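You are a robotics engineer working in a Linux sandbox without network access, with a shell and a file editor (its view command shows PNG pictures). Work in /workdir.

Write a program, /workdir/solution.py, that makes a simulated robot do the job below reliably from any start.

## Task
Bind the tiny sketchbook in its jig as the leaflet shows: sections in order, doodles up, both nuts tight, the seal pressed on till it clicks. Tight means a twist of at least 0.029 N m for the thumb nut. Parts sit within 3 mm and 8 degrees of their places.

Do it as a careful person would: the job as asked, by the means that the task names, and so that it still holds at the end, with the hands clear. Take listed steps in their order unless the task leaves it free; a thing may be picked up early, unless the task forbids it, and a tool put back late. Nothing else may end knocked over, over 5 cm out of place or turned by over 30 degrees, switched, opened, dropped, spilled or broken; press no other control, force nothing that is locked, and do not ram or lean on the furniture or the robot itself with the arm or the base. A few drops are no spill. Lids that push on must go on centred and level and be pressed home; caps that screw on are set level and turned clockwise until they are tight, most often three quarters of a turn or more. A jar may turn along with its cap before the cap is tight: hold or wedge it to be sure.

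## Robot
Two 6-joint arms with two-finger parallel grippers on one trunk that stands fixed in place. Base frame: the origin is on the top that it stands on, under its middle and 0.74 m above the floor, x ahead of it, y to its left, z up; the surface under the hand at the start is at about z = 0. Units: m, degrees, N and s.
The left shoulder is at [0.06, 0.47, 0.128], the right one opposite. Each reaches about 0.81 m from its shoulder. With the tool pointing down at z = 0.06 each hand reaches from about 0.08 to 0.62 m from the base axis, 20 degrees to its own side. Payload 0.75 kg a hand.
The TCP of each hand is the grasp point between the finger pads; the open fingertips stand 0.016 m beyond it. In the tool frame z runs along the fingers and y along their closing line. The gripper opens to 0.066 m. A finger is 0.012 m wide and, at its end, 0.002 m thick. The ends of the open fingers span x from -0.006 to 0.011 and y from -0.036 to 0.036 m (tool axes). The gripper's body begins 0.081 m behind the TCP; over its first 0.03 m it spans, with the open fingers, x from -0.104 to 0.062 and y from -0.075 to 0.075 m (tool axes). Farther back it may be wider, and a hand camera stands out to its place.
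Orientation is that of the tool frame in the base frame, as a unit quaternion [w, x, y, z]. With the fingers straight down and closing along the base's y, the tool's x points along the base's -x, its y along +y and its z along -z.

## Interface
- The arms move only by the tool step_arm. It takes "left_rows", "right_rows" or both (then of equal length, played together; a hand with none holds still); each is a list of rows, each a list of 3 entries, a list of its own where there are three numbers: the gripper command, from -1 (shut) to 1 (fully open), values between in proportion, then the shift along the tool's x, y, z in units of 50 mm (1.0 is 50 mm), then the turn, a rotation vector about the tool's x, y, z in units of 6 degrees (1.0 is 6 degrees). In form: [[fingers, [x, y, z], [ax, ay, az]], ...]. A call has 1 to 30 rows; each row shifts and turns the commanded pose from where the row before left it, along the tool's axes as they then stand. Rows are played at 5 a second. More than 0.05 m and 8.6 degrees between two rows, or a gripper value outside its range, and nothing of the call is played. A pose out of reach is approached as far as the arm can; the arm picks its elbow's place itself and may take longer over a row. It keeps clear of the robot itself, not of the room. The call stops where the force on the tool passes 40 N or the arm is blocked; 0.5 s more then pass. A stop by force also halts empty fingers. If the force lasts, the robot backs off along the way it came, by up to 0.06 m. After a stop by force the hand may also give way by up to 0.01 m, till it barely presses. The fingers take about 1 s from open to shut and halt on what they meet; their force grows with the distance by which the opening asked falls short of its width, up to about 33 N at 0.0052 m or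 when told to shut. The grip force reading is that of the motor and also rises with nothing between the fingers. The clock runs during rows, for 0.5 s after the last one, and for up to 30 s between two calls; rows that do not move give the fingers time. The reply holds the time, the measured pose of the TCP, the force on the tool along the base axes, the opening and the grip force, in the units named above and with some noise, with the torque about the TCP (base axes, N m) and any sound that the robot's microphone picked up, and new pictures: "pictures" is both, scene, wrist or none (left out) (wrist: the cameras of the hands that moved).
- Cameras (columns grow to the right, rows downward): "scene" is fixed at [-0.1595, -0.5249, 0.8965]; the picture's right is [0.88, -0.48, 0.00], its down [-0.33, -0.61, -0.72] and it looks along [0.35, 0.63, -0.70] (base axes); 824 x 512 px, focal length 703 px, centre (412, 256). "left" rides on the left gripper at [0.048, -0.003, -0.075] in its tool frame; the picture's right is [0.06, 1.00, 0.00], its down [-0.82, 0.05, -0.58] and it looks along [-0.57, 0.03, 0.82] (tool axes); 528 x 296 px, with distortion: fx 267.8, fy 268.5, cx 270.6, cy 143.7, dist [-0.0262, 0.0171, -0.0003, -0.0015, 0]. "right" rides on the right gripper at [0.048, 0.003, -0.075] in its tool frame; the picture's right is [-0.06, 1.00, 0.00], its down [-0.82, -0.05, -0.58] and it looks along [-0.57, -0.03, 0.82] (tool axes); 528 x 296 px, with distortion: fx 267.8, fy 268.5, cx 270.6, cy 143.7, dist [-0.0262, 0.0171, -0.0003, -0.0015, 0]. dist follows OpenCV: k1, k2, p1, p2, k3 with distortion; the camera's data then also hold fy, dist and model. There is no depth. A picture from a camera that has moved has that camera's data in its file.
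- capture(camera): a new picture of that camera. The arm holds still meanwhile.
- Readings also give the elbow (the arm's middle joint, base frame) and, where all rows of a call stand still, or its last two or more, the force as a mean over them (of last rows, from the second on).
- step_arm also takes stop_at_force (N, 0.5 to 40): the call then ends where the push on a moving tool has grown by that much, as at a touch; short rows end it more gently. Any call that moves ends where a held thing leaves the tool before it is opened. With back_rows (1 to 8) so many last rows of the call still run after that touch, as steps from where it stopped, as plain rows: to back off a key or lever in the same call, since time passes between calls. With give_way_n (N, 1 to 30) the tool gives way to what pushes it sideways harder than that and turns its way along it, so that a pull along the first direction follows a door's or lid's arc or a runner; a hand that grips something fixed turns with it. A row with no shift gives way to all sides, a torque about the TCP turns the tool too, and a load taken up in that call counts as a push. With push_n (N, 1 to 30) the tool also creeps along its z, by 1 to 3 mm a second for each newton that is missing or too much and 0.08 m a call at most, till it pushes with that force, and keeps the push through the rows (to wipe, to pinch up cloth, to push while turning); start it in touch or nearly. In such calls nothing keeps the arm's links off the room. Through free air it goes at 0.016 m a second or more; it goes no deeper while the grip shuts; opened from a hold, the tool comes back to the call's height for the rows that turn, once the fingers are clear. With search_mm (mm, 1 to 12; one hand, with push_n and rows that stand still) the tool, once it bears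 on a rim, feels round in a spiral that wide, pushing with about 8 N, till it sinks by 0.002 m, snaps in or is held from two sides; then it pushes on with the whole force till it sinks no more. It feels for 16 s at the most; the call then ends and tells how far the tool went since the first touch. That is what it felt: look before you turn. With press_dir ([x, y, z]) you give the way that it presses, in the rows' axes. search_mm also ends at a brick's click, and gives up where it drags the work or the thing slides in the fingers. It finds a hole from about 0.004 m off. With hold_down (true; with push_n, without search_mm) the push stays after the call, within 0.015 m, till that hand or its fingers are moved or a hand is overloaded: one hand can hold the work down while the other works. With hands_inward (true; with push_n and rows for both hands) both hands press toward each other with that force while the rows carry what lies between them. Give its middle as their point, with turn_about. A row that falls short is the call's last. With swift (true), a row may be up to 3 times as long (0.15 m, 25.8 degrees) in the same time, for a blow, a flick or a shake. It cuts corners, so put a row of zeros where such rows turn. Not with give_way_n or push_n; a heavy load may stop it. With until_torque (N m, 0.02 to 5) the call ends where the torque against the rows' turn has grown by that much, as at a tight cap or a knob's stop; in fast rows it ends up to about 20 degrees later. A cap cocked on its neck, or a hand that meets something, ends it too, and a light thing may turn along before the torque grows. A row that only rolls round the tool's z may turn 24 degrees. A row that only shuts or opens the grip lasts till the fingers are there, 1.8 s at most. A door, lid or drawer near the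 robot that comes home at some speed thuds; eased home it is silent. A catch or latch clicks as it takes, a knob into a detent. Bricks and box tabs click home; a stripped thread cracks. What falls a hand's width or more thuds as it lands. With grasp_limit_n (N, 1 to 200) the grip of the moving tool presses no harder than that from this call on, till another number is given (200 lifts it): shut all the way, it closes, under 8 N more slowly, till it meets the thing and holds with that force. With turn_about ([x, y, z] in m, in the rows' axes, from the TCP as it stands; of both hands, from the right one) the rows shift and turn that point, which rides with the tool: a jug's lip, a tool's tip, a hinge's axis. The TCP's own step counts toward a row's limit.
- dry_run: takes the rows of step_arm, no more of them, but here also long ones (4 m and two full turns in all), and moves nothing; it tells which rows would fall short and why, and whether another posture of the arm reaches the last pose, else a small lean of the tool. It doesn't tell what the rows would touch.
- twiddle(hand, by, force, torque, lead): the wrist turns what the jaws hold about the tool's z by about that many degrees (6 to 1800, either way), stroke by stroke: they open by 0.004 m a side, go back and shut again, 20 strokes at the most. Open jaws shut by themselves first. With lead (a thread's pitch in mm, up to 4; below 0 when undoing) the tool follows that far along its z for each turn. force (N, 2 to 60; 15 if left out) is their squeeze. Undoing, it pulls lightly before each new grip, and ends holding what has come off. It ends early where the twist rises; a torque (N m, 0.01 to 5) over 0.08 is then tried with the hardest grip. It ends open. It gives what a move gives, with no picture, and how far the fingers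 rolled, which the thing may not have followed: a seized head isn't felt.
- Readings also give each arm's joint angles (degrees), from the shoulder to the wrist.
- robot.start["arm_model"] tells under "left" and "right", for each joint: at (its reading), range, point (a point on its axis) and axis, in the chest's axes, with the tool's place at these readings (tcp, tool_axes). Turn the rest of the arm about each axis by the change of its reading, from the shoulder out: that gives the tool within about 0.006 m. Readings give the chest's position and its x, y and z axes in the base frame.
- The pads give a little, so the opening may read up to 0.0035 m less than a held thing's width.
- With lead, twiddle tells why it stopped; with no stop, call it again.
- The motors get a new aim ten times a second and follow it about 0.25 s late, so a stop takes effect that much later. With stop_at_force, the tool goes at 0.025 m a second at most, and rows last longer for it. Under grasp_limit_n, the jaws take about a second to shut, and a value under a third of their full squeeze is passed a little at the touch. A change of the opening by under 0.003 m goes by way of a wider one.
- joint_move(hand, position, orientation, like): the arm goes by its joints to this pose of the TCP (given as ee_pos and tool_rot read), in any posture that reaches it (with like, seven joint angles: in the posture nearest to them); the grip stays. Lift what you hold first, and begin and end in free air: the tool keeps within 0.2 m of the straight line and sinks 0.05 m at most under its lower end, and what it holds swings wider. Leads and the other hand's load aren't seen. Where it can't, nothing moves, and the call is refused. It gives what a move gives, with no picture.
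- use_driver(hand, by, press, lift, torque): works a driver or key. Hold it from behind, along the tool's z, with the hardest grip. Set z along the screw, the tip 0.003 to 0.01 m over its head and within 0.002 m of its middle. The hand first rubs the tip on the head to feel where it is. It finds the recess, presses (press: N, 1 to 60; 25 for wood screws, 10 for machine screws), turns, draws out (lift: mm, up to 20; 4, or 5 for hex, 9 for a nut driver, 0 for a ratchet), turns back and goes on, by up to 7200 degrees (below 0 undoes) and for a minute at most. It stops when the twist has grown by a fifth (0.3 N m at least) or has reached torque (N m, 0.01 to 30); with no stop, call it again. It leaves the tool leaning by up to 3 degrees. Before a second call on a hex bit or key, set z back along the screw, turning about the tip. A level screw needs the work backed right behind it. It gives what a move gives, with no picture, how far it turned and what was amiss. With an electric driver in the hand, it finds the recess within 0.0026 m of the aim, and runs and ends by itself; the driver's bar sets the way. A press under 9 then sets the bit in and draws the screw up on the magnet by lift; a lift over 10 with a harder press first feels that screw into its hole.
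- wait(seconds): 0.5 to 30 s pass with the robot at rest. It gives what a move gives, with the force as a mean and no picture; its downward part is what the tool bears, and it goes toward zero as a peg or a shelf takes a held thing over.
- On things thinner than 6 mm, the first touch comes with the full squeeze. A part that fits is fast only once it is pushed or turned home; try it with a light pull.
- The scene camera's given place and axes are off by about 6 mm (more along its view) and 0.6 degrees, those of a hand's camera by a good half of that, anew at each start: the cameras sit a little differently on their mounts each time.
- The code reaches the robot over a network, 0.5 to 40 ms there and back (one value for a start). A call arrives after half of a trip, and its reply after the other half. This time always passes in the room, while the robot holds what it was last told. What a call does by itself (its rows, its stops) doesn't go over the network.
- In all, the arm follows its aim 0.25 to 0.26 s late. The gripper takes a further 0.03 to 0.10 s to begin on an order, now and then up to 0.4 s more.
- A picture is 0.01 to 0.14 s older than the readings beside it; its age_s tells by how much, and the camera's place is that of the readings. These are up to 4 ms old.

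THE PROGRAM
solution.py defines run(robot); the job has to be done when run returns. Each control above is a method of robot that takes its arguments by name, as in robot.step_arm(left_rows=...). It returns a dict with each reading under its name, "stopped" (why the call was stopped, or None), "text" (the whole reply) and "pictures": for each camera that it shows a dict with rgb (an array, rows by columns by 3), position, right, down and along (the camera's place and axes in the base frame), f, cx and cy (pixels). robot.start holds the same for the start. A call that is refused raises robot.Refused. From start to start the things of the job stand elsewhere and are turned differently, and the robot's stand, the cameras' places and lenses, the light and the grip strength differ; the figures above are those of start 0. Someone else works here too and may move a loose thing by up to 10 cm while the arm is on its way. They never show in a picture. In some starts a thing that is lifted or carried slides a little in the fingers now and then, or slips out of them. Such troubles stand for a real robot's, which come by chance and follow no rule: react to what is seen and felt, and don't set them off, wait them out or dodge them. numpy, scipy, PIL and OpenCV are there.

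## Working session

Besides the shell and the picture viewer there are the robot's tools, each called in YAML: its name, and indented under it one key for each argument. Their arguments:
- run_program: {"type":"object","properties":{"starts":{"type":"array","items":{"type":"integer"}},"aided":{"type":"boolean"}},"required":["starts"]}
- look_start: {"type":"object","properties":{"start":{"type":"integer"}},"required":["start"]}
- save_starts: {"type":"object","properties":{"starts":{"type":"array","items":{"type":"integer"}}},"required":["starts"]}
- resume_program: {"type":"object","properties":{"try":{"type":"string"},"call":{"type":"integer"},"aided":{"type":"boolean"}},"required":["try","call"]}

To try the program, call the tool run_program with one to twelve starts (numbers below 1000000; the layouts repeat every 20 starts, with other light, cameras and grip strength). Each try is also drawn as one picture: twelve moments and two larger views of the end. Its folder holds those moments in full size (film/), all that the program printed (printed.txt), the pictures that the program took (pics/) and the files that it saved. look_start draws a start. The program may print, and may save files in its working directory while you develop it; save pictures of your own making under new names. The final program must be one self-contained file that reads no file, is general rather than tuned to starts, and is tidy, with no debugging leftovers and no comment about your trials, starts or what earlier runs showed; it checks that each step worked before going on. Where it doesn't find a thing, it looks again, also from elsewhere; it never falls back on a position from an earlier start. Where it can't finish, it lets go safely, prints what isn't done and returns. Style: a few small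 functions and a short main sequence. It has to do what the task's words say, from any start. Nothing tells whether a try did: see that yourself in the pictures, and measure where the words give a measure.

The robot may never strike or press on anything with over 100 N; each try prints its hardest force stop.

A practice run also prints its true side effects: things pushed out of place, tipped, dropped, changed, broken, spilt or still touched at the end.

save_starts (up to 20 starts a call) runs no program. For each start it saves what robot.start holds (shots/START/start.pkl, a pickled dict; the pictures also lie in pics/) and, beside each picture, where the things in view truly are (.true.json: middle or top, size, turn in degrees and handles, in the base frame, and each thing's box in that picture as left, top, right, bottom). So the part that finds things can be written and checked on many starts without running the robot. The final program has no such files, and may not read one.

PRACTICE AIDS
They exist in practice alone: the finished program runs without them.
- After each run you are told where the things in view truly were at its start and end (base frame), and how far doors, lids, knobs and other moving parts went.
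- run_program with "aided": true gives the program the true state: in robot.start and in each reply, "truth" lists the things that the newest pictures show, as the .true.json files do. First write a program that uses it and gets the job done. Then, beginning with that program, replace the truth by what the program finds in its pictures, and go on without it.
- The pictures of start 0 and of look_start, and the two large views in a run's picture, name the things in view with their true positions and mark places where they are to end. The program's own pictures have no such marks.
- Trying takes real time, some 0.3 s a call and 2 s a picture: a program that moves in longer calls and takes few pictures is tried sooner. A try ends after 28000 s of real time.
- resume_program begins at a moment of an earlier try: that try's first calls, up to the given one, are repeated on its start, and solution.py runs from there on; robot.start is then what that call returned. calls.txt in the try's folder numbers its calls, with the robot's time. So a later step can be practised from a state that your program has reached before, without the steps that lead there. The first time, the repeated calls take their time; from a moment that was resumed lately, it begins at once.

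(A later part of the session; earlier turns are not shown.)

```bash
cd /workdir/dev && cat src/d_arm.py src/e_calib.py src/f_parts.py
```

```text
# ---------------------------------------------------------------- arms

JOINTS = [0, 1, 3, 4, 5, 6]
TOOL_TO_HAND = np.array([[0, 1, 0, 0], [1, 0, 0, 0], [0, 0, -1, 16 * MM], [0, 0, 0, 1]])
OPEN = 66 * MM
FRICTION = np.array([0.18, 0.7, 0.5, 0.2, 0.37, 0.35]) * DEG  # how far each joint trails its command


class Arm:
    def __init__(self, robot, side):
        self.robot, self.side = robot, side
        model, chest = robot.start["arm_model"][side], np.array(robot.start["chest position"])
        self.zero, self.limits = np.radians(model["at"])[JOINTS], np.radians(model["range"])[JOINTS]
        self.pivots, self.axes = np.array(model["point"])[JOINTS] + chest, np.array(model["axis"])[JOINTS]
        self.axes /= np.linalg.norm(self.axes, axis=1, keepdims=True)
        self.home = pose(model["tcp"] + chest, Rotation.from_matrix(np.transpose(model["tool_axes"])).as_rotvec())
        self.offsets = np.zeros(6)                           # true joint angles less those read
        self.bias = np.array([0, -0.5, 0, 0, 0, 0]) * DEG    # command less angle where a joint is slack
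        self.nudges = np.tile(1.4 * FRICTION, (2, 1))        # the pulses that just start a joint, down and up
        self.table = np.zeros(3)                             # the chroma of the table in this arm's camera
        self.read(robot.start)
        self.aim, self.opening = self.angles, OPEN
        picture = robot.start["pictures"][side]
        axes = Rotation.from_matrix(np.transpose([picture["right"], picture["down"], picture["along"]]))
        self.mount = inverse(self.hand) @ pose(picture["position"], axes.as_rotvec())
        self.mount_by_fingers(picture)

    def forward(self, angles):
        """The hand's pose at these joint angles, and its Jacobian."""
        T, axes, pivots = np.eye(4), [], []
        for axis, pivot, angle in zip(self.axes, self.pivots, angles - self.zero):
            axes.append(T[:3, :3] @ axis)
            pivots.append(apply(T, pivot))
            T = T @ pose(pivot, axis * angle) @ pose(-pivot)
        T = T @ self.home @ TOOL_TO_HAND
        return T, np.c_[np.cross(axes, T[:3, 3] - pivots), axes].T

    def backward(self, goal, angles=None):
        """The joint angles for a pose of the hand, or None where it has none."""
        if angles is None:
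            bearing = np.arctan2(*(goal[:3, 3] - self.pivots[0])[1::-1])
            sign = np.sign(self.axes[0, 2])
            angles = np.array([sign * bearing, 0.2, 1.8, 0, 1.1, sign * wrap(bearing - yaw_of(goal) + np.pi / 2)])
        for _ in range(40):
            T, J = self.forward(angles)
            miss = np.r_[goal[:3, 3] - T[:3, 3], vector(goal @ inverse(T))[3:]]
            if np.abs(miss).max() < 1e-6:
                return np.r_[angles[:5], wrap(angles[5])]
            step = np.linalg.lstsq(J, miss, rcond=None)[0]
            angles = angles + step * min(1, 0.3 / np.abs(step).max())
        return None

    def reaches(self, *goals):
        margin = np.array([5, 5, 18, 60, 5, 5]) * DEG
        angles = [self.backward(goal) for goal in goals]
        return all(q is not None and np.all((q > self.limits[:, 0] + margin) & (q < self.limits[:, 1] - margin))
                   for q in angles)

    def read(self, reply):
        w, x, y, z = reply[self.side + "_tool_rot"]
        tool = pose(reply[self.side + "_ee_pos"], Rotation.from_quat([x, y, z, w]).as_rotvec())
        self.angles = self.backward(tool @ TOOL_TO_HAND, np.radians(reply[self.side + "_joint angles"])[JOINTS])
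        self.width, self.reply = reply[self.side + "_grip_width"], reply

    @property
    def hand(self):
        return self.forward(self.angles + self.offsets)[0]

    def rows(self, commands):
        tools = [self.forward(q)[0] @ inverse(TOOL_TO_HAND) for q in [self.aim, *commands]]
        steps = [vector(inverse(a) @ b) for a, b in zip(tools, tools[1:])]
        return {self.side + "_rows": [[2 * self.opening / OPEN - 1, (step[:3] / 0.05).tolist(),
                                       (step[3:] / (6 * DEG)).tolist()] for step in steps]}

    def clears_base(self, goal):
        """Whether the gripper's body keeps clear of the arm's own base, with a little to spare."""
        way = (self.pivots[0] - apply(goal, (0, 0, 0.1)))[:2]
        if np.linalg.norm(way) > 0.21:
            return True
        end = self.backward(shift(*(5 * MM * way / np.linalg.norm(way))) @ goal) - self.offsets
        return "fall short" not in self.robot.dry_run(**self.rows(np.linspace(self.aim, end, 13)[1:]))["text"]

    def play(self, commands, **options):
        """Sends joint commands as rows. A call that was cut short leaves the command where the arm stands."""
        for first in range(0, len(commands), 30):
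            self.read(self.robot.step_arm(**self.rows(commands[first:first + 30]), **options))
            if self.reply["stopped"] or any("out of reach" in key for key in self.reply):
                self.aim = self.angles
                return False
            self.aim = commands[first:first + 30][-1]
        return True

    def move(self, *goals, speed=1.0, learn=True, **options):
        """Goes through these poses, each joint led by its friction, and leaves the joints slack at the last one."""
        commands, start = [], self.angles
        for goal in goals:
            if not self.reaches(goal):
                raise Trouble(f"the {self.side} arm does not reach {goal[:3, 3].round(3)}")
            end = self.backward(goal) - self.offsets
            travel = end - start
            length = max(np.abs(travel).max() / (5 * DEG), *(
                np.linalg.norm(part) / most for q in (start, end)
                for part, most in zip(np.split(self.forward(q)[1] @ travel, 2), (35 * MM, 6.5 * DEG))))
            count = int(length / speed) + 2
            pace = np.minimum(1, np.minimum(np.arange(count), np.arange(count)[::-1]) / 2 + 0.5)
            lead = self.bias + FRICTION * np.tanh(travel / (0.1 * DEG))
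            commands += [start + travel * done + lead for done in np.cumsum(pace) / pace.sum()]
            start = end
        if not self.play(commands + [commands[-1], end + self.bias], **options):
            raise Trouble(f"the {self.side} arm was stopped: {self.reply['stopped'] or 'out of reach'}")
        if learn:
            self.bias = self.bias + 0.4 * (end - self.angles) * (np.abs(travel) > 1 * DEG)

    def settle(self, goal, point=(0, 0, 0), within=0.4 * MM):
        """Taps the joints with short pulses till a point of the hand is where the goal puts it. Tells if it is."""
        for _ in range(14):
            hand, J = self.forward(self.angles + self.offsets)
            miss, twist = apply(goal, point) - apply(hand, point), wrap(yaw_of(goal) - yaw_of(hand))
            if np.hypot(*miss[:2]) < within and abs(miss[2]) < 2 * within and abs(twist) < within / (30 * MM):
                return True
            J = np.vstack([J[:3] + np.cross(J[3:].T, hand[:3, :3] @ point).T, 20 * MM * J[5]])[:, [0, 1, 2, 5]]
            step = np.zeros(6)
            step[[0, 1, 2, 5]] = np.linalg.solve(J, np.r_[miss, 20 * MM * twist])
            step[[0, 1, 2, 5]] *= np.abs(step[[0, 1, 2, 5]]) * np.linalg.norm(J, axis=0) > 0.45 * within
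            way, before = np.sign(step), self.angles
            which = (way > 0).astype(int), np.arange(6)
            slack = before + self.bias
            if not self.play([slack + way * self.nudges[which] + step, slack + step]):
                return False
            moved = (self.angles - before) * way
            self.nudges[which] += np.abs(way) * np.where(moved < 0.2 * np.abs(step), 0.15 * FRICTION,
                                                         np.clip(0.6 * (np.abs(step) - moved), -0.3 * FRICTION, 0.15 * FRICTION))
            self.nudges = np.clip(self.nudges, 0.7 * FRICTION, 3 * FRICTION)
        return False

    def fingers(self, opening, **options):
        self.opening = opening
        self.play([self.aim], **options)

    def mount_by_fingers(self, picture):
        """Corrects the camera's place on the hand from where the fingers show."""
        view = View(picture, self.mount)
        dark = -np.log(view.rgb.mean(axis=2) + 25)
        hand, _ = view.fit(finger_edges(self.width), np.eye(4), spread(20, 20, 0.4, 0.4), (25, 16, 10, 6, 3, 2), dark)
        self.mount = inverse(hand) @ self.mount

    def look(self):
        self.play([self.aim], pictures="wrist")
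        hand = self.hand
        view = View(self.reply["pictures"][self.side], hand @ self.mount, self.table)
        for finger in np.split(finger_edges(self.width), 2):
            outline = view.pixels(apply(hand, finger[:, :3]))
            ends, roots = outline[[0, -1]], outline[[13, -14]]
            view.hide(np.vstack([outline, ends + 8 * (ends - roots)]))
        return view


# ---------------------------------------------------------------- calibration on the jig

def gaze(arm, eye, target):
    """The pose of the hand that puts its camera at eye, with target just beyond the fingertips in the picture."""
    way = np.subtract(target, eye)
    pitch = np.arctan2(np.hypot(*way[:2]), -way[2]) - 28 * DEG
    return upright(eye, np.arctan2(way[1], way[0]) + np.pi / 2) @ pose(turn=(-pitch, 0, 0)) @ pose(-arm.mount[:3, 3])


def blobs(view, mask, height):
    """The patches of a mask as rectangles on a level plane: middle, yaw of the long side, length, width."""
    for contour in cv2.findContours(mask.astype(np.uint8), cv2.RETR_EXTERNAL, cv2.CHAIN_APPROX_NONE)[0]:
        if len(contour) >= 12:
            middle, size, angle = cv2.minAreaRect((view.on_plane(contour[:, 0], height)[:, :2] / MM).astype(np.float32))
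            yield np.array(middle) * MM, (angle + 90 * (size[1] > size[0])) * DEG, max(size) * MM, min(size) * MM


def sight_jig(view, expected=None):
    """The jig's pose, looked for about the expected one or else from its red bar, or None."""
    if expected is None:
        r, g, b = np.moveaxis(cv2.GaussianBlur(view.rgb, (0, 0), 0.6) + 4, 2, 0)
        bars = blobs(view, (r > 1.7 * g) & (b > 0.58 * g) & (r > 1.7 * b), JIG_TOP)
        guesses = [upright((*middle, 0), yaw + way) @ shift(y=-BAR_Y) for middle, yaw, length, width in bars
                   for way in (0, np.pi) if 35 * MM < length < 70 * MM and width < 12 * MM]
    else:
        guesses = [expected @ shift(x * MM, y * MM) for x in range(-27, 28, 9) for y in range(-27, 28, 9)]
    fits = [view.fit(JIG_EDGES, T, spread(10, 10, 3, 4), (8, 6, 4, 3, 2, 1.5)) for T in guesses]
    return max(fits + [(None, 0.6)], key=lambda fit: fit[1])[0]


def calibrate(arms, sightings, jig):
    """Fits the joints' offsets and the cameras' mounts to sightings of the jig. Gives the jig's pose."""
    doubt = np.r_[np.tile(np.r_[[1.5 * DEG] * 6, spread(0.3, 0.3, 0.3, 0.3)], 2), 0.1, 0.1, 0.1]
    placed = lambda x: upright((jig[0, 3] + x[24], jig[1, 3] + x[25], 0), yaw_of(jig) + x[26])

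    def misses(x):
        errors, own = [x / doubt], dict(zip(arms, x[:24].reshape(2, 2, 6)))
        for arm, angles, seen in sightings:
            T = inverse(placed(x)) @ arm.forward(angles + own[arm][0])[0] @ nudge(own[arm][1]) @ arm.mount @ seen
            errors.append(vector(T) / spread(0.4, 0.5, 0.2, 0.15) * (0.18 / np.linalg.norm(seen[:3, 3])) ** 2)
        return np.concatenate(errors)

    x = least_squares(misses, np.zeros(27), x_scale=doubt, max_nfev=4).x
    x = least_squares(misses, x, x_scale=doubt, loss="soft_l1", f_scale=2, max_nfev=8).x
    for arm, (offsets, mount) in zip(arms, x[:24].reshape(2, 2, 6)):
        arm.offsets, arm.mount = offsets, nudge(mount) @ arm.mount
    return placed(x)


# ---------------------------------------------------------------- the parts and how they are found

POST_X, POST_Y, POST_TOP = 16 * MM, 17 * MM, 26 * MM
STUD_Y, STUD_TOP = -8 * MM, 6 * MM


def patch(xs, ys, z):
    return np.array([[x * MM, y * MM, z] for x in xs for y in ys])


class Grip:
    """A way to hold a part: the width between the fingers, and the hand's pose in the part's frame."""

    def __init__(self, span, yaw, place, back=0, lean=0, final=True):
        self.span, self.final, self.opening = span, final, min(OPEN, span + 14 * MM)
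        self.pose = upright(np.array(place) * MM, yaw * DEG) @ pose(turn=(lean * DEG, 0, 0)) @ shift(y=-back * MM)


class Part:
    """Something to be bound in. Colours are chroma over that of the table."""
    turns, doubt, variants = [0], spread(10, 1, 0.1, 0.01), [np.eye(4)]

    def __init__(self, name, size, holes=(), hole_y=0):
        self.name, self.hole_y = name, hole_y * MM
        self.width, self.depth, self.height = np.array(size) * MM
        self.holes = [x * MM for x in holes]

    def grips(self):
        return [Grip(self.width, yaw, (0, 0, 1.5)) for yaw in (0, 180, 30, -30, 150, -150)]

    def outline(self, eye):
        return rectangle(self.width, self.depth, self.height, 3 * MM, corner=3 * MM)

    def marks(self, eye):
        return np.vstack([circle(x, self.hole_y, self.height, 2.35 * MM, 16, hole=True) for x in self.holes])

    def edges(self, eye):
        return np.vstack([self.outline(eye), self.marks(eye)])

    def tone(self, tints):
        return tints[..., 2]

    def stencil(self, x, y):
        """Where the tone is high, and where it is low."""
        reach = np.min([np.hypot(x - hole, y) for hole in self.holes], 0)
        return (reach > 2.8 * MM) & (reach < 4.6 * MM), reach < 1.8 * MM

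    def could_be(self, view, T):
        ring = np.vstack([circle(x, 0, self.height, 3.7 * MM, 8)[:, :3] for x in self.holes])
        return np.mean(view.tints_at(T, ring) @ [0, 1, -0.5] < -0.15) > 0.45

    def looks_right(self, view, T):
        return self.could_be(view, T)


class Strip(Part):
    turns, doubt = np.arange(0, 180, 6) * DEG, spread(10, 3, 1, 15)

    def grips(self):
        return [Grip(self.width, yaw, (0, 0, -1.5), 3) for yaw in (0, 180)]


class Nut(Part):
    def outline(self, eye):
        return circle(0, 0, self.height, 5.75 * MM, 24)

    def marks(self, eye):
        return circle(0, 0, self.height, 1.75 * MM, 16, hole=True)


class Seal(Part):
    variants = [shift(x * MM, y * MM) for x in (-2, 0, 2) for y in (-2, 0, 2)]

    def edges(self, eye):
        rim = circle(0, 0, 6.7 * MM, 5.85 * MM, 48)
        far = rim[:, :2] @ eye[:2] < 3 * MM * np.linalg.norm(eye[:2])
        return np.vstack([rim[far], circle(0, 0, 7.3 * MM, 4.4 * MM, 20)])

    def tone(self, tints):
        return tints[..., 2] + tints[..., 1]

    def stencil(self, x, y):
        return np.hypot(x, y) < 3.5 * MM, np.abs(np.hypot(x, y) - 6 * MM) < 1.2 * MM

    def could_be(self, view, T):
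        dome, rim = (view.tints_at(T, circle(0, 0, z * MM, r * MM, 12)[:, :3]) for r, z in ((2, 7.5), (5.3, 6)))
        return np.hypot(*(dome.mean(0)[:2] - (0, 0.08))) < 0.15 and np.mean(rim[:, 2] < dome[:, 2].mean()) > 0.8


class Page(Part):
    turns, doubt = np.arange(0, 180, 12) * DEG, spread(10, 8, 0.3, 15)
    variants = [upright((0, 0, 0), k * np.pi / 2) for k in range(4)]

    def __init__(self, name, colour, painted=None):
        super().__init__(name, (45, 41.2, 2), (-16, 16), 16)
        self.colour, self.painted = np.array(colour), painted

    def grips(self):
        return [Grip(self.depth if yaw % 180 else self.width, yaw, (0, 0, -2), 2, lean, final=yaw == lean == 0)
                for lean in (0, 15, -15, 30, -30) for yaw in (0, 180, 90, -90)]

    def tone(self, tints):
        return np.exp(-0.5 * np.sum((tints[..., :2] - self.colour) ** 2, -1) / (0.05 + 0.25 * np.hypot(*self.colour)) ** 2)

    def stencil(self, x, y):
        out = np.maximum(np.abs(x) - self.width / 2, np.abs(y) - self.depth / 2)
        return (out < -0.5 * MM) & (out > -4 * MM), (out > MM) & (out < 4 * MM)

    def could_be(self, view, T):
        margin = rectangle(self.width - 4 * MM, self.depth - 4 * MM, self.height, 4 * MM)[:, :3]
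        return self.tone(view.tints_at(T, margin)).mean() > 0.35

    def looks_right(self, view, T):
        """White and grey have one hue; the white section is painted blue."""
        margin = np.median(view.tints_at(T, patch(range(-10, 11, 2), (15, 17), self.height)), 0)
        face = view.tints_at(T, patch(range(-14, 15, 2), range(-16, 9, 2), self.height)).mean(0)
        return self.tone(margin) > 0.35 and self.painted in (None, face[0] < margin[0] - 0.04)


class FrontCover(Page):
    def __init__(self, name):
        Part.__init__(self, name, (49.8, 43.8, 2), (-16, 16), 17)

    def walled(self, edges, eye):
        """The cover is dark all over: where a wall faces the eye, what shows is the foot of that wall."""
        facing = np.sum(edges[:, [4, 3]] * [1, -1] * (eye[:2] - edges[:, :2]), 1) > 0
        return edges - np.outer(facing, [0, 0, self.height, 0, 0, 0])

    def outline(self, eye):
        return self.walled(super().outline(eye), eye)

    def marks(self, eye):
        return self.walled(super().marks(eye), eye)

    def tone(self, tints):
        red, blue = tints[..., 0], tints[..., 1]
        return np.clip(np.min([4 * (red + blue) - 1, 6 * (blue - red), 12 * red], 0), 0, 1)

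    def looks_right(self, view, T):
        return self.tone(view.tints_at(T, patch((-9, 0, 9), (-8,), STUD_TOP - MM))) @ [1, -2, 1] > 1


class BackCover(FrontCover):
    def grips(self):
        """Across both posts if that can be done, else by one."""
        both = [Grip(36 * MM, yaw, (0, 17, 12), 3, lean, final=lean == 0) for lean in (0, 15, -15, 30, -30) for yaw in (0, 180)]
        return both + [Grip(4 * MM, yaw, (x, 17, 15), 3, lean, final=False)
                       for lean in (20, -20, 35, -35) for yaw in range(0, 360, 30) for x in (-16, 16)]

    def marks(self, eye):
        """The flanks and tips of the posts."""
        corners = [(2 * MM, 0, 17 * MM), (2 * MM, 0, 23 * MM), (1 * MM, 0, POST_TOP)]
        flank = np.vstack([line(*corners[:2], 4), line(*corners[1:], 2)])
        post = np.vstack([flank, flank * [-1, 1, 1, 1, -1, -1], circle(0, 0, POST_TOP, 1 * MM, 12)[2:5]])
        frames = [upright((x, POST_Y, 0), np.arctan2(eye[1] - POST_Y, eye[0] - x) + np.pi / 2) for x in self.holes]
        return np.vstack([np.c_[apply(T, post[:, :3]), post[:, 3:] @ T[:3, :3].T] for T in frames])

    def looks_right(self, view, T):
        return np.all(view.tints_at(T, patch((-16, 16), (17,), 21 * MM))[:, 1] < -0.1)


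PAGES = [Page("white section", (-0.02, 0.12), painted=True), Page("pink section", (0.48, 0.26)),
         Page("blue section", (-0.40, 0.47)), Page("yellow section", (0.11, -0.89)),
         Page("green section", (-0.45, -0.28)), Page("orange section", (0.50, -0.53)),
         Page("grey section", (-0.02, 0.13), painted=False)]
BACK, FRONT = BackCover("back cover"), FrontCover("front cover")
STRIP, NUT, SEAL = Strip("spine strip", (45.8, 9.4, 3), (-16, 16)), Nut("thumb nut", (12, 12, 9), [0]), Seal("seal", (12, 12, 8))


def guesses(view, part, middle, radius):
    """Level poses, within a radius of a point, at which the picture is most like the part."""
    x, y = np.meshgrid(*[np.arange(-radius - 35 * MM, radius + 35 * MM, MM)] * 2)
    pixels = view.pixels(middle + np.dstack([x, y, np.full_like(x, part.height)]))
    seen = (view.sample(view.free, pixels) > 0.9).astype(np.float32)
    plan = view.sample(part.tone(view.tints).astype(np.float32), pixels) * seen
    a, b = np.meshgrid(*[np.arange(-38, 39) * MM] * 2)
    scores = []
    for yaw in part.turns:
        high, low = (region / region.sum() for region in part.stencil(*apply(upright((0, 0, 0), -yaw), np.dstack([a, b, 0 * a])).transpose(2, 0, 1)[:2]))
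        scores.append(cv2.filter2D(plan, -1, high - low) * (cv2.filter2D(seen, -1, high + low) > (1.5 if isinstance(part, Page) else 1.95)))
    best, turn = np.max(scores, 0) * (np.hypot(x, y) < radius), np.argmax(scores, 0)
    peaks = np.flatnonzero((best == cv2.dilate(best, np.ones((9, 9)))) & (best > (0.25 if isinstance(part, Page) else 0.1)))
    poses = [upright(middle + [x.flat[i], y.flat[i], 0], part.turns[turn.flat[i]])
             for i in peaks[np.argsort(-best.flat[peaks])][:60]]
    return [T for T in poses if part.could_be(view, T)]


def refine(view, part, T, doubt):
    """Fits a part to the picture: a plate first to where its colour ends. Gives its pose and a score."""
    eye = lambda: apply(inverse(T), view.camera[:3, 3])
    prior, scale = T, view.focal[0] * MM / np.linalg.norm(eye())
    if isinstance(part, Page):
        T, _ = view.fit(part.outline(eye()), T, doubt, np.array([4, 2]) * scale + 1, part.tone(view.tints).astype(np.float32))
    T, _ = view.fit(part.edges(eye()), T, doubt, [scale + 1], prior=prior)
    return view.fit(part.edges(eye()), T, doubt, (2, 1.5), prior=prior)


def best_fit(view, part, starts, doubt):
    fits = [refine(view, part, start, doubt) for start in starts]
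    return max([(T, score * (1 if part.looks_right(view, T) else 0.5)) for T, score in fits], key=lambda fit: fit[1])


def spot(view, part, middle, radius):
    """The fits of a part within a radius of a point, the best first. A plate may lie aslant on other things."""
    fits = []
    for guess in guesses(view, part, middle, radius)[:2 if isinstance(part, Page) else 8]:
        starts = guess @ np.array(part.variants)
        T, score = best_fit(view, part, starts, part.doubt)
        if isinstance(part, Page) and score < 0.85:
            leans = [pose(turn=(x * DEG, y * DEG, 0)) for x in (-18, 0, 18) for y in (-18, 0, 18)]
            slant, better = best_fit(view, part, [start @ lean for start in starts for lean in leans], spread(10, 8, 8, 15))
            if better > score + 0.08 and tilt_of(slant) > 6 * DEG:
                T, score = slant, better
        fits.append((T, score))
    return sorted(fits, key=lambda fit: -fit[1])
```

```bash
cd /workdir/dev && cat src/g_bench.py src/h_job.py dbg.py x2.py build.py
```

```text
# ---------------------------------------------------------------- finding and fetching

HANDOVER = np.array([0.14, 0.05, 0])
PEDESTAL = 15 * MM


def survey_pose(x, y):
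    return upright((x, y, 0.2), np.pi / 2) @ pose(turn=(15 * DEG, 0, 0))


def at_height(T, z):
    return upright((T[0, 3], T[1, 3], z), yaw_of(T))


class Bench:
    """Both arms, the jig, and what is known about where the parts lie."""

    def __init__(self, robot):
        self.left, self.right = Arm(robot, "left"), Arm(robot, "right")
        self.cruise = {self.left: 0.09, self.right: 0.065}
        self.views, self.hints, self.surveys = [], {}, 0

    def travel(self, arm, *goals, **options):
        """Takes a hand up, across and down to the goals. The other hand makes room first."""
        other = self.right if arm is self.left else self.left
        self.make_room(other, goals[0])
        legs = [at_height(T, self.cruise[arm]) for T in (arm.hand, goals[0]) if T[2, 3] < self.cruise[arm] - 15 * MM]
        arm.move(*[leg for leg in legs if arm.reaches(leg)], *goals, **options)

    def make_room(self, arm, goal):
        side, hand = (1 if arm is self.left else -1), arm.hand
        if side * (hand[1, 3] - goal[1, 3]) < 0.26 and apart(hand, goal) < 0.34:
            away = upright((0.28, goal[1, 3] + side * 0.29, 0.11), yaw_of(hand))
            legs = [at_height(hand, self.cruise[arm])] if hand[2, 3] < self.cruise[arm] - 15 * MM else []
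            arm.move(*[leg for leg in legs if arm.reaches(leg)], away if arm.reaches(away) else upright(away[:3, 3], np.pi / 2))

    def look_from(self, arm, goal):
        arm.opening = OPEN
        self.travel(arm, goal)
        return arm.look()

    def find_jig(self):
        for y in (0.16, 0.08, 0.24, 0.32, 0.0):
            jig = sight_jig(self.look_from(self.left, survey_pose(0.22, y)))
            if jig is not None:
                return at_height(jig, 0)
        raise Trouble("the jig is not to be seen")

    def calibrate(self):
        """Looks at the jig from several sides, to learn its place, the arms' errors and the table's colour."""
        jig, sightings = self.find_jig(), []
        eyes = {self.left: apply(jig, [(-0.02, -0.07, 0.18), (-0.09, 0, 0.2), (-0.07, 0.1, 0.17), (0.06, 0.04, 0.21), (0, 0.075, 0.17)]),
                self.right: [(0.36, -0.1, 0.28), (0.28, -0.06, 0.22), (0.15, 0, 0.24), (0.2, -0.06, 0.31)]}
        for arm in eyes:
            tints = []
            for goal in filter(arm.reaches, [gaze(arm, eye, jig[:3, 3] + (0, 0, JIG_TOP)) for eye in eyes[arm]]):
                view = self.look_from(arm, goal)
                seen = sight_jig(view, jig)
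                if seen is not None:
                    sightings.append((arm, arm.angles, inverse(view.camera) @ seen))
                    around = rectangle(0.15, 0.17, 0, 5 * MM)[:, :3]
                    tints.append(view.tints_at(seen, around)[view.seen(view.pixels(apply(seen, around)))])
            if len(tints) < 2:
                raise Trouble(f"the {arm.side} camera does not find the jig")
            arm.table = np.median(np.vstack(tints), 0)
        self.jig = calibrate(list(eyes), sightings, jig)

    def survey(self):
        """Takes new pictures of the whole table, each time from somewhat different places."""
        x, dy = [(0.2, 0), (0.17, 0.065), (0.26, -0.03)][self.surveys % 3]
        self.surveys += 1
        self.views = [self.look_from(arm, survey_pose(x + dx, y + dy)) for arm, dx, ys in
                      ((self.right, 0.03, (-0.06, -0.2)), (self.left, 0, (0.51, 0.37, 0.23, 0.09))) for y in ys]

    def places(self, part):
        """Where a part may lie: where it was last, where it shows well, where it shows faintly; then all anew."""
        if part in self.hints:
            yield self.hints.pop(part)
        for attempt in range(3):
            if attempt or not self.views:
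                self.survey()
            tried, faint = [self.jig], []
            is_new = lambda T: T[0, 3] < self.jig[0, 3] + 0.2 and min(apart(T, S) for S in tried) > 0.03
            for view in list(self.views):
                for T, score in spot(view, part, view.on_plane([view.centre], 0.013)[0], 0.2):
                    if score > 0.7 and is_new(T):
                        tried.append(T)
                        yield T
                    elif score > 0.2:
                        faint.append((T, score))
            for T, _ in sorted(faint, key=lambda fit: -fit[1]):
                if is_new(T) and len(tried) < 4 + attempt:
                    tried.append(T)
                    yield T

    def choose(self, part, T):
        """An arm that can take the part, and its grip. The left arm does the binding, so it comes first."""
        left = [(self.left, grip) for grip in part.grips()]
        right = [(self.right, grip) for grip in part.grips()]
        awkward = lambda arm, grip: abs(wrap(yaw_of(T @ grip.pose) - (0 if arm is self.left else np.pi)))
        if not isinstance(part, Page):
            left, right = (sorted(options, key=lambda option: awkward(*option)) for options in (left, right))
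        for arm, grip in [option for option in left if option[1].final] + right + left:
            grasp = T @ grip.pose
            high = at_height(grasp, self.cruise[arm] if arm is self.left else grasp[2, 3] + 30 * MM)
            if tilt_of(grasp) < 40 * DEG and arm.reaches(grasp, grasp @ shift(y=3 * MM, z=35 * MM), high) and arm.clears_base(grasp):
                return arm, grip
        return None, None

    def locate(self, part):
        """Brings an open hand over the part. Gives the arm, its grip and the part's pose."""
        for T in self.places(part):
            arm, grip = self.choose(part, T)
            for _ in range(3):
                if arm is None:
                    break
                aim, looker = T @ grip.pose, arm
                view = self.look_from(arm, aim @ shift(y=3 * MM, z=35 * MM))
                fits = spot(view, part, np.r_[T[:2, 3], np.clip(T[2, 3], 0, PEDESTAL)], 0.05)
                if not fits or fits[0][1] < 0.35:
                    break
                T = fits[0][0]
                arm, grip = self.choose(part, T)
                if arm is looker and np.all(np.abs(vector(inverse(aim) @ T @ grip.pose)) < spread(10, 15, 12, 15)):
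                    return arm, grip, T
        raise Trouble(f"the {part.name} is not to be found")

    def pick(self, arm, grip, T):
        """Takes the part at this pose. Gives its pose in the hand, or None."""
        grasp, arm.opening = T @ grip.pose, grip.opening
        arm.move(grasp @ shift(z=20 * MM), grasp, speed=0.3, learn=False)
        if grip.span < 20 * MM:
            arm.settle(grasp, within=0.7 * MM)
        arm.fingers(0, grasp_limit_n=10)
        held = shift(0, *(inverse(arm.hand) @ grasp)[1:3, 3]) @ inverse(grip.pose)
        if abs(arm.width - grip.span + 0.5 * MM) > 2.5 * MM:
            arm.fingers(grip.opening)
            held = None
        arm.move(shift(z=20 * MM) @ grasp, speed=0.4, learn=False)
        return held

    def in_hand(self, arm, part, held):
        """Measures how the part sits in the hand, or gives None if it is gone."""
        view, doubt = arm.look(), spread(3, 2, 2, 3) if part.width > 20 * MM else spread(3, 0.5, 0.1, 0.01)
        T, score = best_fit(view, part, [arm.hand @ held], doubt)
        return inverse(arm.hand) @ T if score > 0.3 else None

    def let_go(self, arm, rise=25 * MM):
        arm.fingers(min(OPEN, arm.width + 12 * MM))
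        arm.move(shift(z=rise) @ arm.hand, speed=0.4, learn=False)

    def relay(self, arm, part, held):
        """Sets the part down on the table, where the left arm can take it the way it needs to."""
        for yaw in (0, 45, -45, 90, -90, 180):
            T = upright(HANDOVER, yaw * DEG)
            goal = T @ inverse(held)
            if arm.reaches(goal, at_height(goal, self.cruise[arm])):
                break
        self.travel(arm, shift(z=25 * MM) @ goal)
        arm.move(shift(z=max(0, -0.5 * MM - goal[2, 3])) @ goal, speed=0.25, learn=False)
        self.hints[part] = at_height(arm.hand @ held, 0)
        self.let_go(arm)

    def fetch(self, part):
        """Gets the part into the left hand. Gives its pose in that hand."""
        for _ in range(6):
            arm, grip, T = self.locate(part)
            held = self.pick(arm, grip, T)
            if held is None:
                self.hints[part] = T
            elif arm is self.left and grip.final:
                return held
            else:
                self.relay(arm, part, held)
        raise Trouble(f"the {part.name} could not be picked up")
# ---------------------------------------------------------------- binding

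class Binder:
    """Builds the book with the left arm. Its frame is that of the back cover; level is the top of the stack."""

    def __init__(self, bench):
        self.bench, self.arm = bench, bench.left
        self.book, self.level = bench.jig @ shift(z=JIG_BED), 0

    def bring(self, part, goal):
        """Fetches a part and holds it 10 mm over a pose. Gives its pose in the hand."""
        for _ in range(4):
            held = self.bench.fetch(part)
            self.bench.travel(self.arm, shift(z=10 * MM) @ goal @ inverse(held))
            held = self.bench.in_hand(self.arm, part, held)
            if held is not None:
                return held
        raise Trouble(f"the {part.name} does not stay in the hand")

    def enter(self, goal, held, point, depth):
        """Lines the held part up just over a pose, then dips it that deep with the shoulder, which moves it least aside."""
        arm = self.arm
        angles = arm.backward(goal @ inverse(held))
        up = np.eye(6)[1] / arm.forward(angles)[1][2, 1]
        over = arm.forward(angles + 2.5 * MM * up)[0]
        arm.move(over, speed=0.2)
        arm.settle(over, apply(held, point))
        arm.move(arm.forward(arm.angles + arm.offsets - (2.5 * MM + depth) * up)[0], speed=0.06, learn=False)

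    def inspect(self):
        """Looks at the book from where parts go onto the posts."""
        self.arm.opening = OPEN
        self.arm.move(self.book @ shift(z=POST_TOP + 6 * MM), speed=0.5, learn=False)
        return self.arm.look()

    def lay_cover(self):
        held = self.bring(BACK, self.book @ shift(z=12 * MM))
        over = self.book @ shift(z=7 * MM) @ inverse(held)
        self.arm.move(over, speed=0.3)
        self.arm.settle(over, held[:3, 3], 0.6 * MM)
        self.arm.move(self.book @ inverse(held), speed=0.1, learn=False)
        self.bench.let_go(self.arm, 22 * MM)
        self.book, score = best_fit(self.inspect(), BACK, [self.book], spread(2, 0.1, 0.1, 2))
        self.book, self.level = at_height(self.book, JIG_BED), BACK.height

    def thread(self, part):
        on = self.book @ shift(y=POST_Y - part.hole_y)
        held = self.bring(part, on @ shift(z=POST_TOP))
        if held[0, 0] < 0:
            on = on @ upright((0, 0, 0), np.pi)
        self.enter(on @ shift(z=POST_TOP), held, (0, part.hole_y, 0), 3.5 * MM)
        self.bench.in_hand(self.arm, part, held)
        self.arm.move(on @ shift(z=self.level + max(0, held[2, 3]) + 0.7 * MM) @ inverse(held), speed=0.1, learn=False)
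        self.bench.let_go(self.arm, POST_TOP - self.level)
        T, score = best_fit(self.inspect(), part, [on @ shift(z=self.level)], spread(2, 2, 2, 2))
        self.level += part.height

import pickle,time
np.set_printoptions(precision=3,suppress=True,linewidth=170)
LOG=[]; TXT=open('log.txt','w'); TAG=['']
def fmt(T):
    if T is None: return 'None'
    x=vector(T); return f'{np.round(x[:3]*1e3,1)} {np.round(x[3:]/DEG,1)}'
def say(*a): print(*a,file=TXT,flush=True)
def save(): pickle.dump(LOG,open('log.pkl','wb'))
def _wrap(cls,name,after):
    f=getattr(cls,name) if cls else globals()[name]
    def g(*a,**k):
        r=f(*a,**k); after(r,*a,**k); return r
    setattr(cls,name,g) if cls else globals().__setitem__(name,g)
def _look(v,arm):
    import inspect
    st=inspect.stack(0); tag='/'.join(s.function for s in st[2:7] if s.function not in('g','<listcomp>','look_from'))
    part=next((s.frame.f_locals['part'].name for s in st[2:9] if isinstance(s.frame.f_locals.get('part'),Part)),'')
    v.n=len(LOG); say(f'#{v.n} look {arm.side} {tag} {part} t={arm.reply["time"]:.0f}')
    LOG.append(dict(tag=tag,part=part,side=arm.side,pic=arm.reply['pictures'][arm.side],camera=v.camera,free=np.packbits(v.free>0),white=arm.table,hand=arm.hand,angles=arm.angles,width=arm.width,truth=arm.reply.get('truth'),time=arm.reply['time'],fits=[]))
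_wrap(Arm,'look',_look)
CALLS=[0]
def _play(r,arm,c,**k):
    CALLS[0]+=(len(c)+29)//30
    if not r: say('  STOP',arm.side,arm.reply['text'][:300].replace('\n',' | '))
    for key in arm.reply:
        if 'sound' in key or 'heard' in key: say('  SOUND',key,arm.reply[key])
_wrap(Arm,'play',_play)
_wrap(Arm,'move',lambda r,arm,*g,**k: say(f'  c{CALLS[0]} move {arm.side[0]} to {fmt(g[-1])} err {fmt(inverse(g[-1])@arm.hand)} F {np.array(arm.reply[arm.side+"_wrist_force"])} w {arm.width*1e3:.1f}'))
_wrap(Arm,'settle',lambda r,arm,g,*a,**k: say(f'  c{CALLS[0]} settle {r} err {fmt(inverse(g)@arm.hand)}'))
_wrap(Arm,'fingers',lambda r,arm,o,**k: say(f'  c{CALLS[0]} fingers {o*1e3:.0f} -> {arm.width*1e3:.1f} grip {arm.reply[arm.side+"_grip_force"]} z {arm.hand[2,3]*1e3:.1f}'))
def _note(v,part,T,sc,kind):
    if hasattr(v,'n'):
        LOG[v.n]['fits'].append((part.name,T,sc))
        if 'survey' not in LOG[v.n]['tag']: say(f'  {kind} {part.name} {fmt(T)} score {sc:.2f}')
_wrap(None,'spot',lambda r,v,part,*a: r and _note(v,part,*r[0],'spot'))
def _bf(r,v,part,*a):
    import inspect
    if inspect.stack(0)[2].function!='spot': _note(v,part,*r,'fit')
_wrap(None,'best_fit',_bf)
_wrap(Bench,'pick',lambda r,*a: say('  held',fmt(r)))
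_wrap(Bench,'in_hand',lambda r,*a,**k: say('  in hand',fmt(r)))
def state(b): return pickle.dumps({k:({a:v for a,v in x.__dict__.items() if a not in('robot','reply')} if isinstance(x,Arm) else x) for k,x in b.__dict__.items() if k not in('views','cruise','hints')})
def run(robot):
    try: go(robot)
    finally: save()
def dump(name,b,j=None,**kw):
    A=lambda x:{a:v for a,v in x.__dict__.items() if a not in('robot','reply')}
    pickle.dump(dict(left=A(b.left),right=A(b.right),jig=b.jig,book=j and j.book,level=j and j.level,calls=CALLS[0],time=max(b.left.reply['time'],b.right.reply['time']),**kw),open(name+'.pkl','wb')); say('STATE',name)
def restore(robot,S):
    b=Bench.__new__(Bench); b.left,b.right=Arm.__new__(Arm),Arm.__new__(Arm)
    for a,k in((b.left,'left'),(b.right,'right')): a.__dict__.update(S[k]); a.robot=robot; a.read(robot.start)
    b.cruise={b.left:0.09,b.right:0.065}; b.views,b.hints,b.surveys,b.jig=[],{},0,S['jig']
    j=Binder(b); j.book,j.level=S['book'],S['level']; return b,j
SET=[]
_settle=Arm.settle
def _s(self,goal,point=(0,0,0),*a,**k):
    p=self.play; rec=[]
    def play(c,**kw):
        b=self.angles; r=p(c,**kw); rec.append(np.r_[c[1]-b-self.bias,c[0]-b-self.bias,self.angles-b,self.bias]/DEG); return r
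    self.play=play
    try: return _settle(self,goal,point,*a,**k)
    finally: del self.play; SET.append(np.array(rec)); pickle.dump(SET,open('settle.pkl','wb'))
Arm.settle=_s
def go(robot):
    b=Bench(robot); L=b.left; b.calibrate(); say('jig',fmt(b.jig),L.offsets/DEG,b.right.offsets/DEG)
    j=Binder(b); j.lay_cover(); dump('cover',b,j)
    for part in PAGES+[FRONT,STRIP]: j.thread(part); dump(part.name.split()[0],b,j)
    post=j.book@shift(POST_X,POST_Y,POST_TOP)
    held=j.bring(NUT,post); dump('nut',b,j,held=held)
import sys,glob
src=''.join(open(f).read() for f in sorted(glob.glob('/workdir/dev/src/[a-z]_*.py')))
for f in sys.argv[1:]: src+='\n'+open(f).read()
open('/workdir/solution.py','w').write(src.rstrip()+'\n'); open('/workdir/dev/S.py','w').write(src)
```

```bash
cd /workdir && ls; ls runs | tail -20; ls runs/013_*; cat dev/dv.py dev/sh.py
```

```text
dev
pics
runs
shots
solution.py
start0
tmp
006_start1
007_start1
008_start0
008_start12
008_start19
009_start12
010_start19
010_start21
010_start24
010_start25
010_start28
010_start34
010_start37
011_start0
011_start1
011_start8
012_start8
013_start1
013_start4
013_start8
runs/013_start1:
blue.pkl
calls.txt
cover.pkl
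film
film.png
log.pkl
log.txt
pics
pink.pkl
printed.txt
settle.pkl
solution.py
white.pkl

runs/013_start4:
calls.txt
film
film.png
log.pkl
log.txt
pics
printed.txt
solution.py

runs/013_start8:
blue.pkl
calls.txt
cover.pkl
film
film.png
green.pkl
log.pkl
log.txt
pics
pink.pkl
printed.txt
settle.pkl
solution.py
white.pkl
yellow.pkl
from S import *
import pickle
np.set_printoptions(precision=3,suppress=True,linewidth=170)
class Fake:
    def __init__(s,st): s.start=st
def draw(v,items,sc=2,box=None,gamma=1):
    rgb=255*(v.rgb/255)**gamma*(0.6+0.4*v.free[...,None])
    im=cv2.resize(rgb.astype(np.uint8),None,fx=sc,fy=sc,interpolation=cv2.INTER_CUBIC)
    for uv,col in items:
        for u in uv:
            if np.all(np.abs(u)<2000): cv2.circle(im,tuple(np.round(((u+0.5)*sc-0.5)*8).astype(int)),8,col,-1,cv2.LINE_AA,3)
    if box is not None:
        x,y,r=box; x=int(np.clip(x,r,528-r)); y=int(np.clip(y,r,296-r)); im=im[int((y-r)*sc):int((y+r)*sc),int((x-r)*sc):int((x+r)*sc)]
    return np.ascontiguousarray(im)
def label(im,t):
    cv2.putText(im,t,(3,14),cv2.FONT_HERSHEY_SIMPLEX,0.45,(0,0,0),3); cv2.putText(im,t,(3,14),cv2.FONT_HERSHEY_SIMPLEX,0.45,(255,255,0),1); return im
def tile(ims,cols,name='/workdir/tmp/a.png'):
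    h=max(i.shape[0] for i in ims); w=max(i.shape[1] for i in ims); W=np.zeros((h*((len(ims)+cols-1)//cols),w*cols,3),np.uint8)
    for k,i in enumerate(ims): W[(k//cols)*h:(k//cols)*h+i.shape[0],(k%cols)*w:(k%cols)*w+i.shape[1]]=i
    cv2.imwrite(name,W[...,::-1])
def fmt(T):
    x=vector(T); return f'{np.round(x[:3]*1e3,1)} {np.round(x[3:]/DEG,1)}'
import glob
def load(run):
    L=pickle.load(open(glob.glob(f'/workdir/runs/{run}/log.pkl')[0],'rb'))
    for l in L:
        if 'pic' in l:
            v=View(l['pic'],l['camera']); v.free=np.unpackbits(l['free'])[:296*528].reshape(296,528).astype(np.float32); l['v']=v
    return L
RUNS=['009_start12']+[f'010_start{s}' for s in(19,21,24,25,28,34,37)]
def recal(run,verbose=False):
    L=load(run); A={h:Arm(Fake(L[0]['start']),h) for h in('left','right')}; S=[]; jig=None; sc=[]
    for l in L:
        if l['tag'] in('jig','first'):
            a=A[l['side']]; l['v'].camera=a.forward(l['angles'])[0]@a.mount; T=sight_jig(l['v'],jig)
            if T is not None:
                S.append((a,l['angles'],inverse(l['v'].camera)@T)); jig=levelled(T) if jig is None else jig
                sc.append(round(l['v'].fit(JIG_EDGES,T,spread(1,1,1,1),(1.5,))[1],2))
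            else: sc.append(None)
    m={h:a.mount for h,a in A.items()}
    jig=calibrate(list(A.values()),S,jig)
    if verbose: print(run,np.array(sc),'\n  ',fmt(jig),[(np.round(a.offsets/DEG,1),fmt(a.mount@inverse(m[h]))) for h,a in A.items()])
    for l in L:
        if 'v' in l: a=A[l['side']]; l['hand']=a.forward(l['angles']+a.offsets)[0]; l['v'].camera=l['hand']@a.mount
    return L,A,jig

def views(L):
    for l in L:
        if 'pic' in l:
            v=View(l['pic'],l['camera']); v.free=np.unpackbits(l['free'])[:296*528].reshape(296,528).astype(np.float32); l['v']=v
            v.tints=(chroma(cv2.GaussianBlur(v.rgb,(0,0),0.7))-l['white']).astype(np.float32)
    return L
def data(run):
    L,jig=pickle.load(open(f'/workdir/tmp/{run}.pkl','rb')); return views(L),jig
def overlay(v,part,T,col=(0,255,0)): return (v.pixels(apply(T,part.edges(apply(inverse(T),v.camera[:3,3]))[:,:3])),col)
from dv import *
import sys
ALL={p.name:p for p in PAGES+[BACK,FRONT,STRIP,NUT,SEAL]}
def runlog(run): return views(pickle.load(open(f'/workdir/runs/{run}/log.pkl','rb')))
def show(run,idx,box=(264,110,105),size=420,cols=4,gamma=0.7,fits=True):
    L=runlog(run); ims=[]
    for i in idx:
        l=L[i]; it=[overlay(l['v'],ALL[n],T) for n,T,sc in l['fits']] if fits else []
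        im=draw(l['v'],it,4,box,gamma); ims.append(label(cv2.resize(im,(size,size*im.shape[0]//im.shape[1]),interpolation=cv2.INTER_AREA),f"#{i} {l['tag'][:16]} {l['part'][:6]} "+' '.join(f'{f[2]:.2f}' for f in l['fits'])))
    return ims
if __name__=='__main__':
    kw=eval('dict('+(sys.argv[3] if len(sys.argv)>3 else '')+')'); tile(show(sys.argv[1],eval(sys.argv[2]),**kw),kw.get('cols',4))
```

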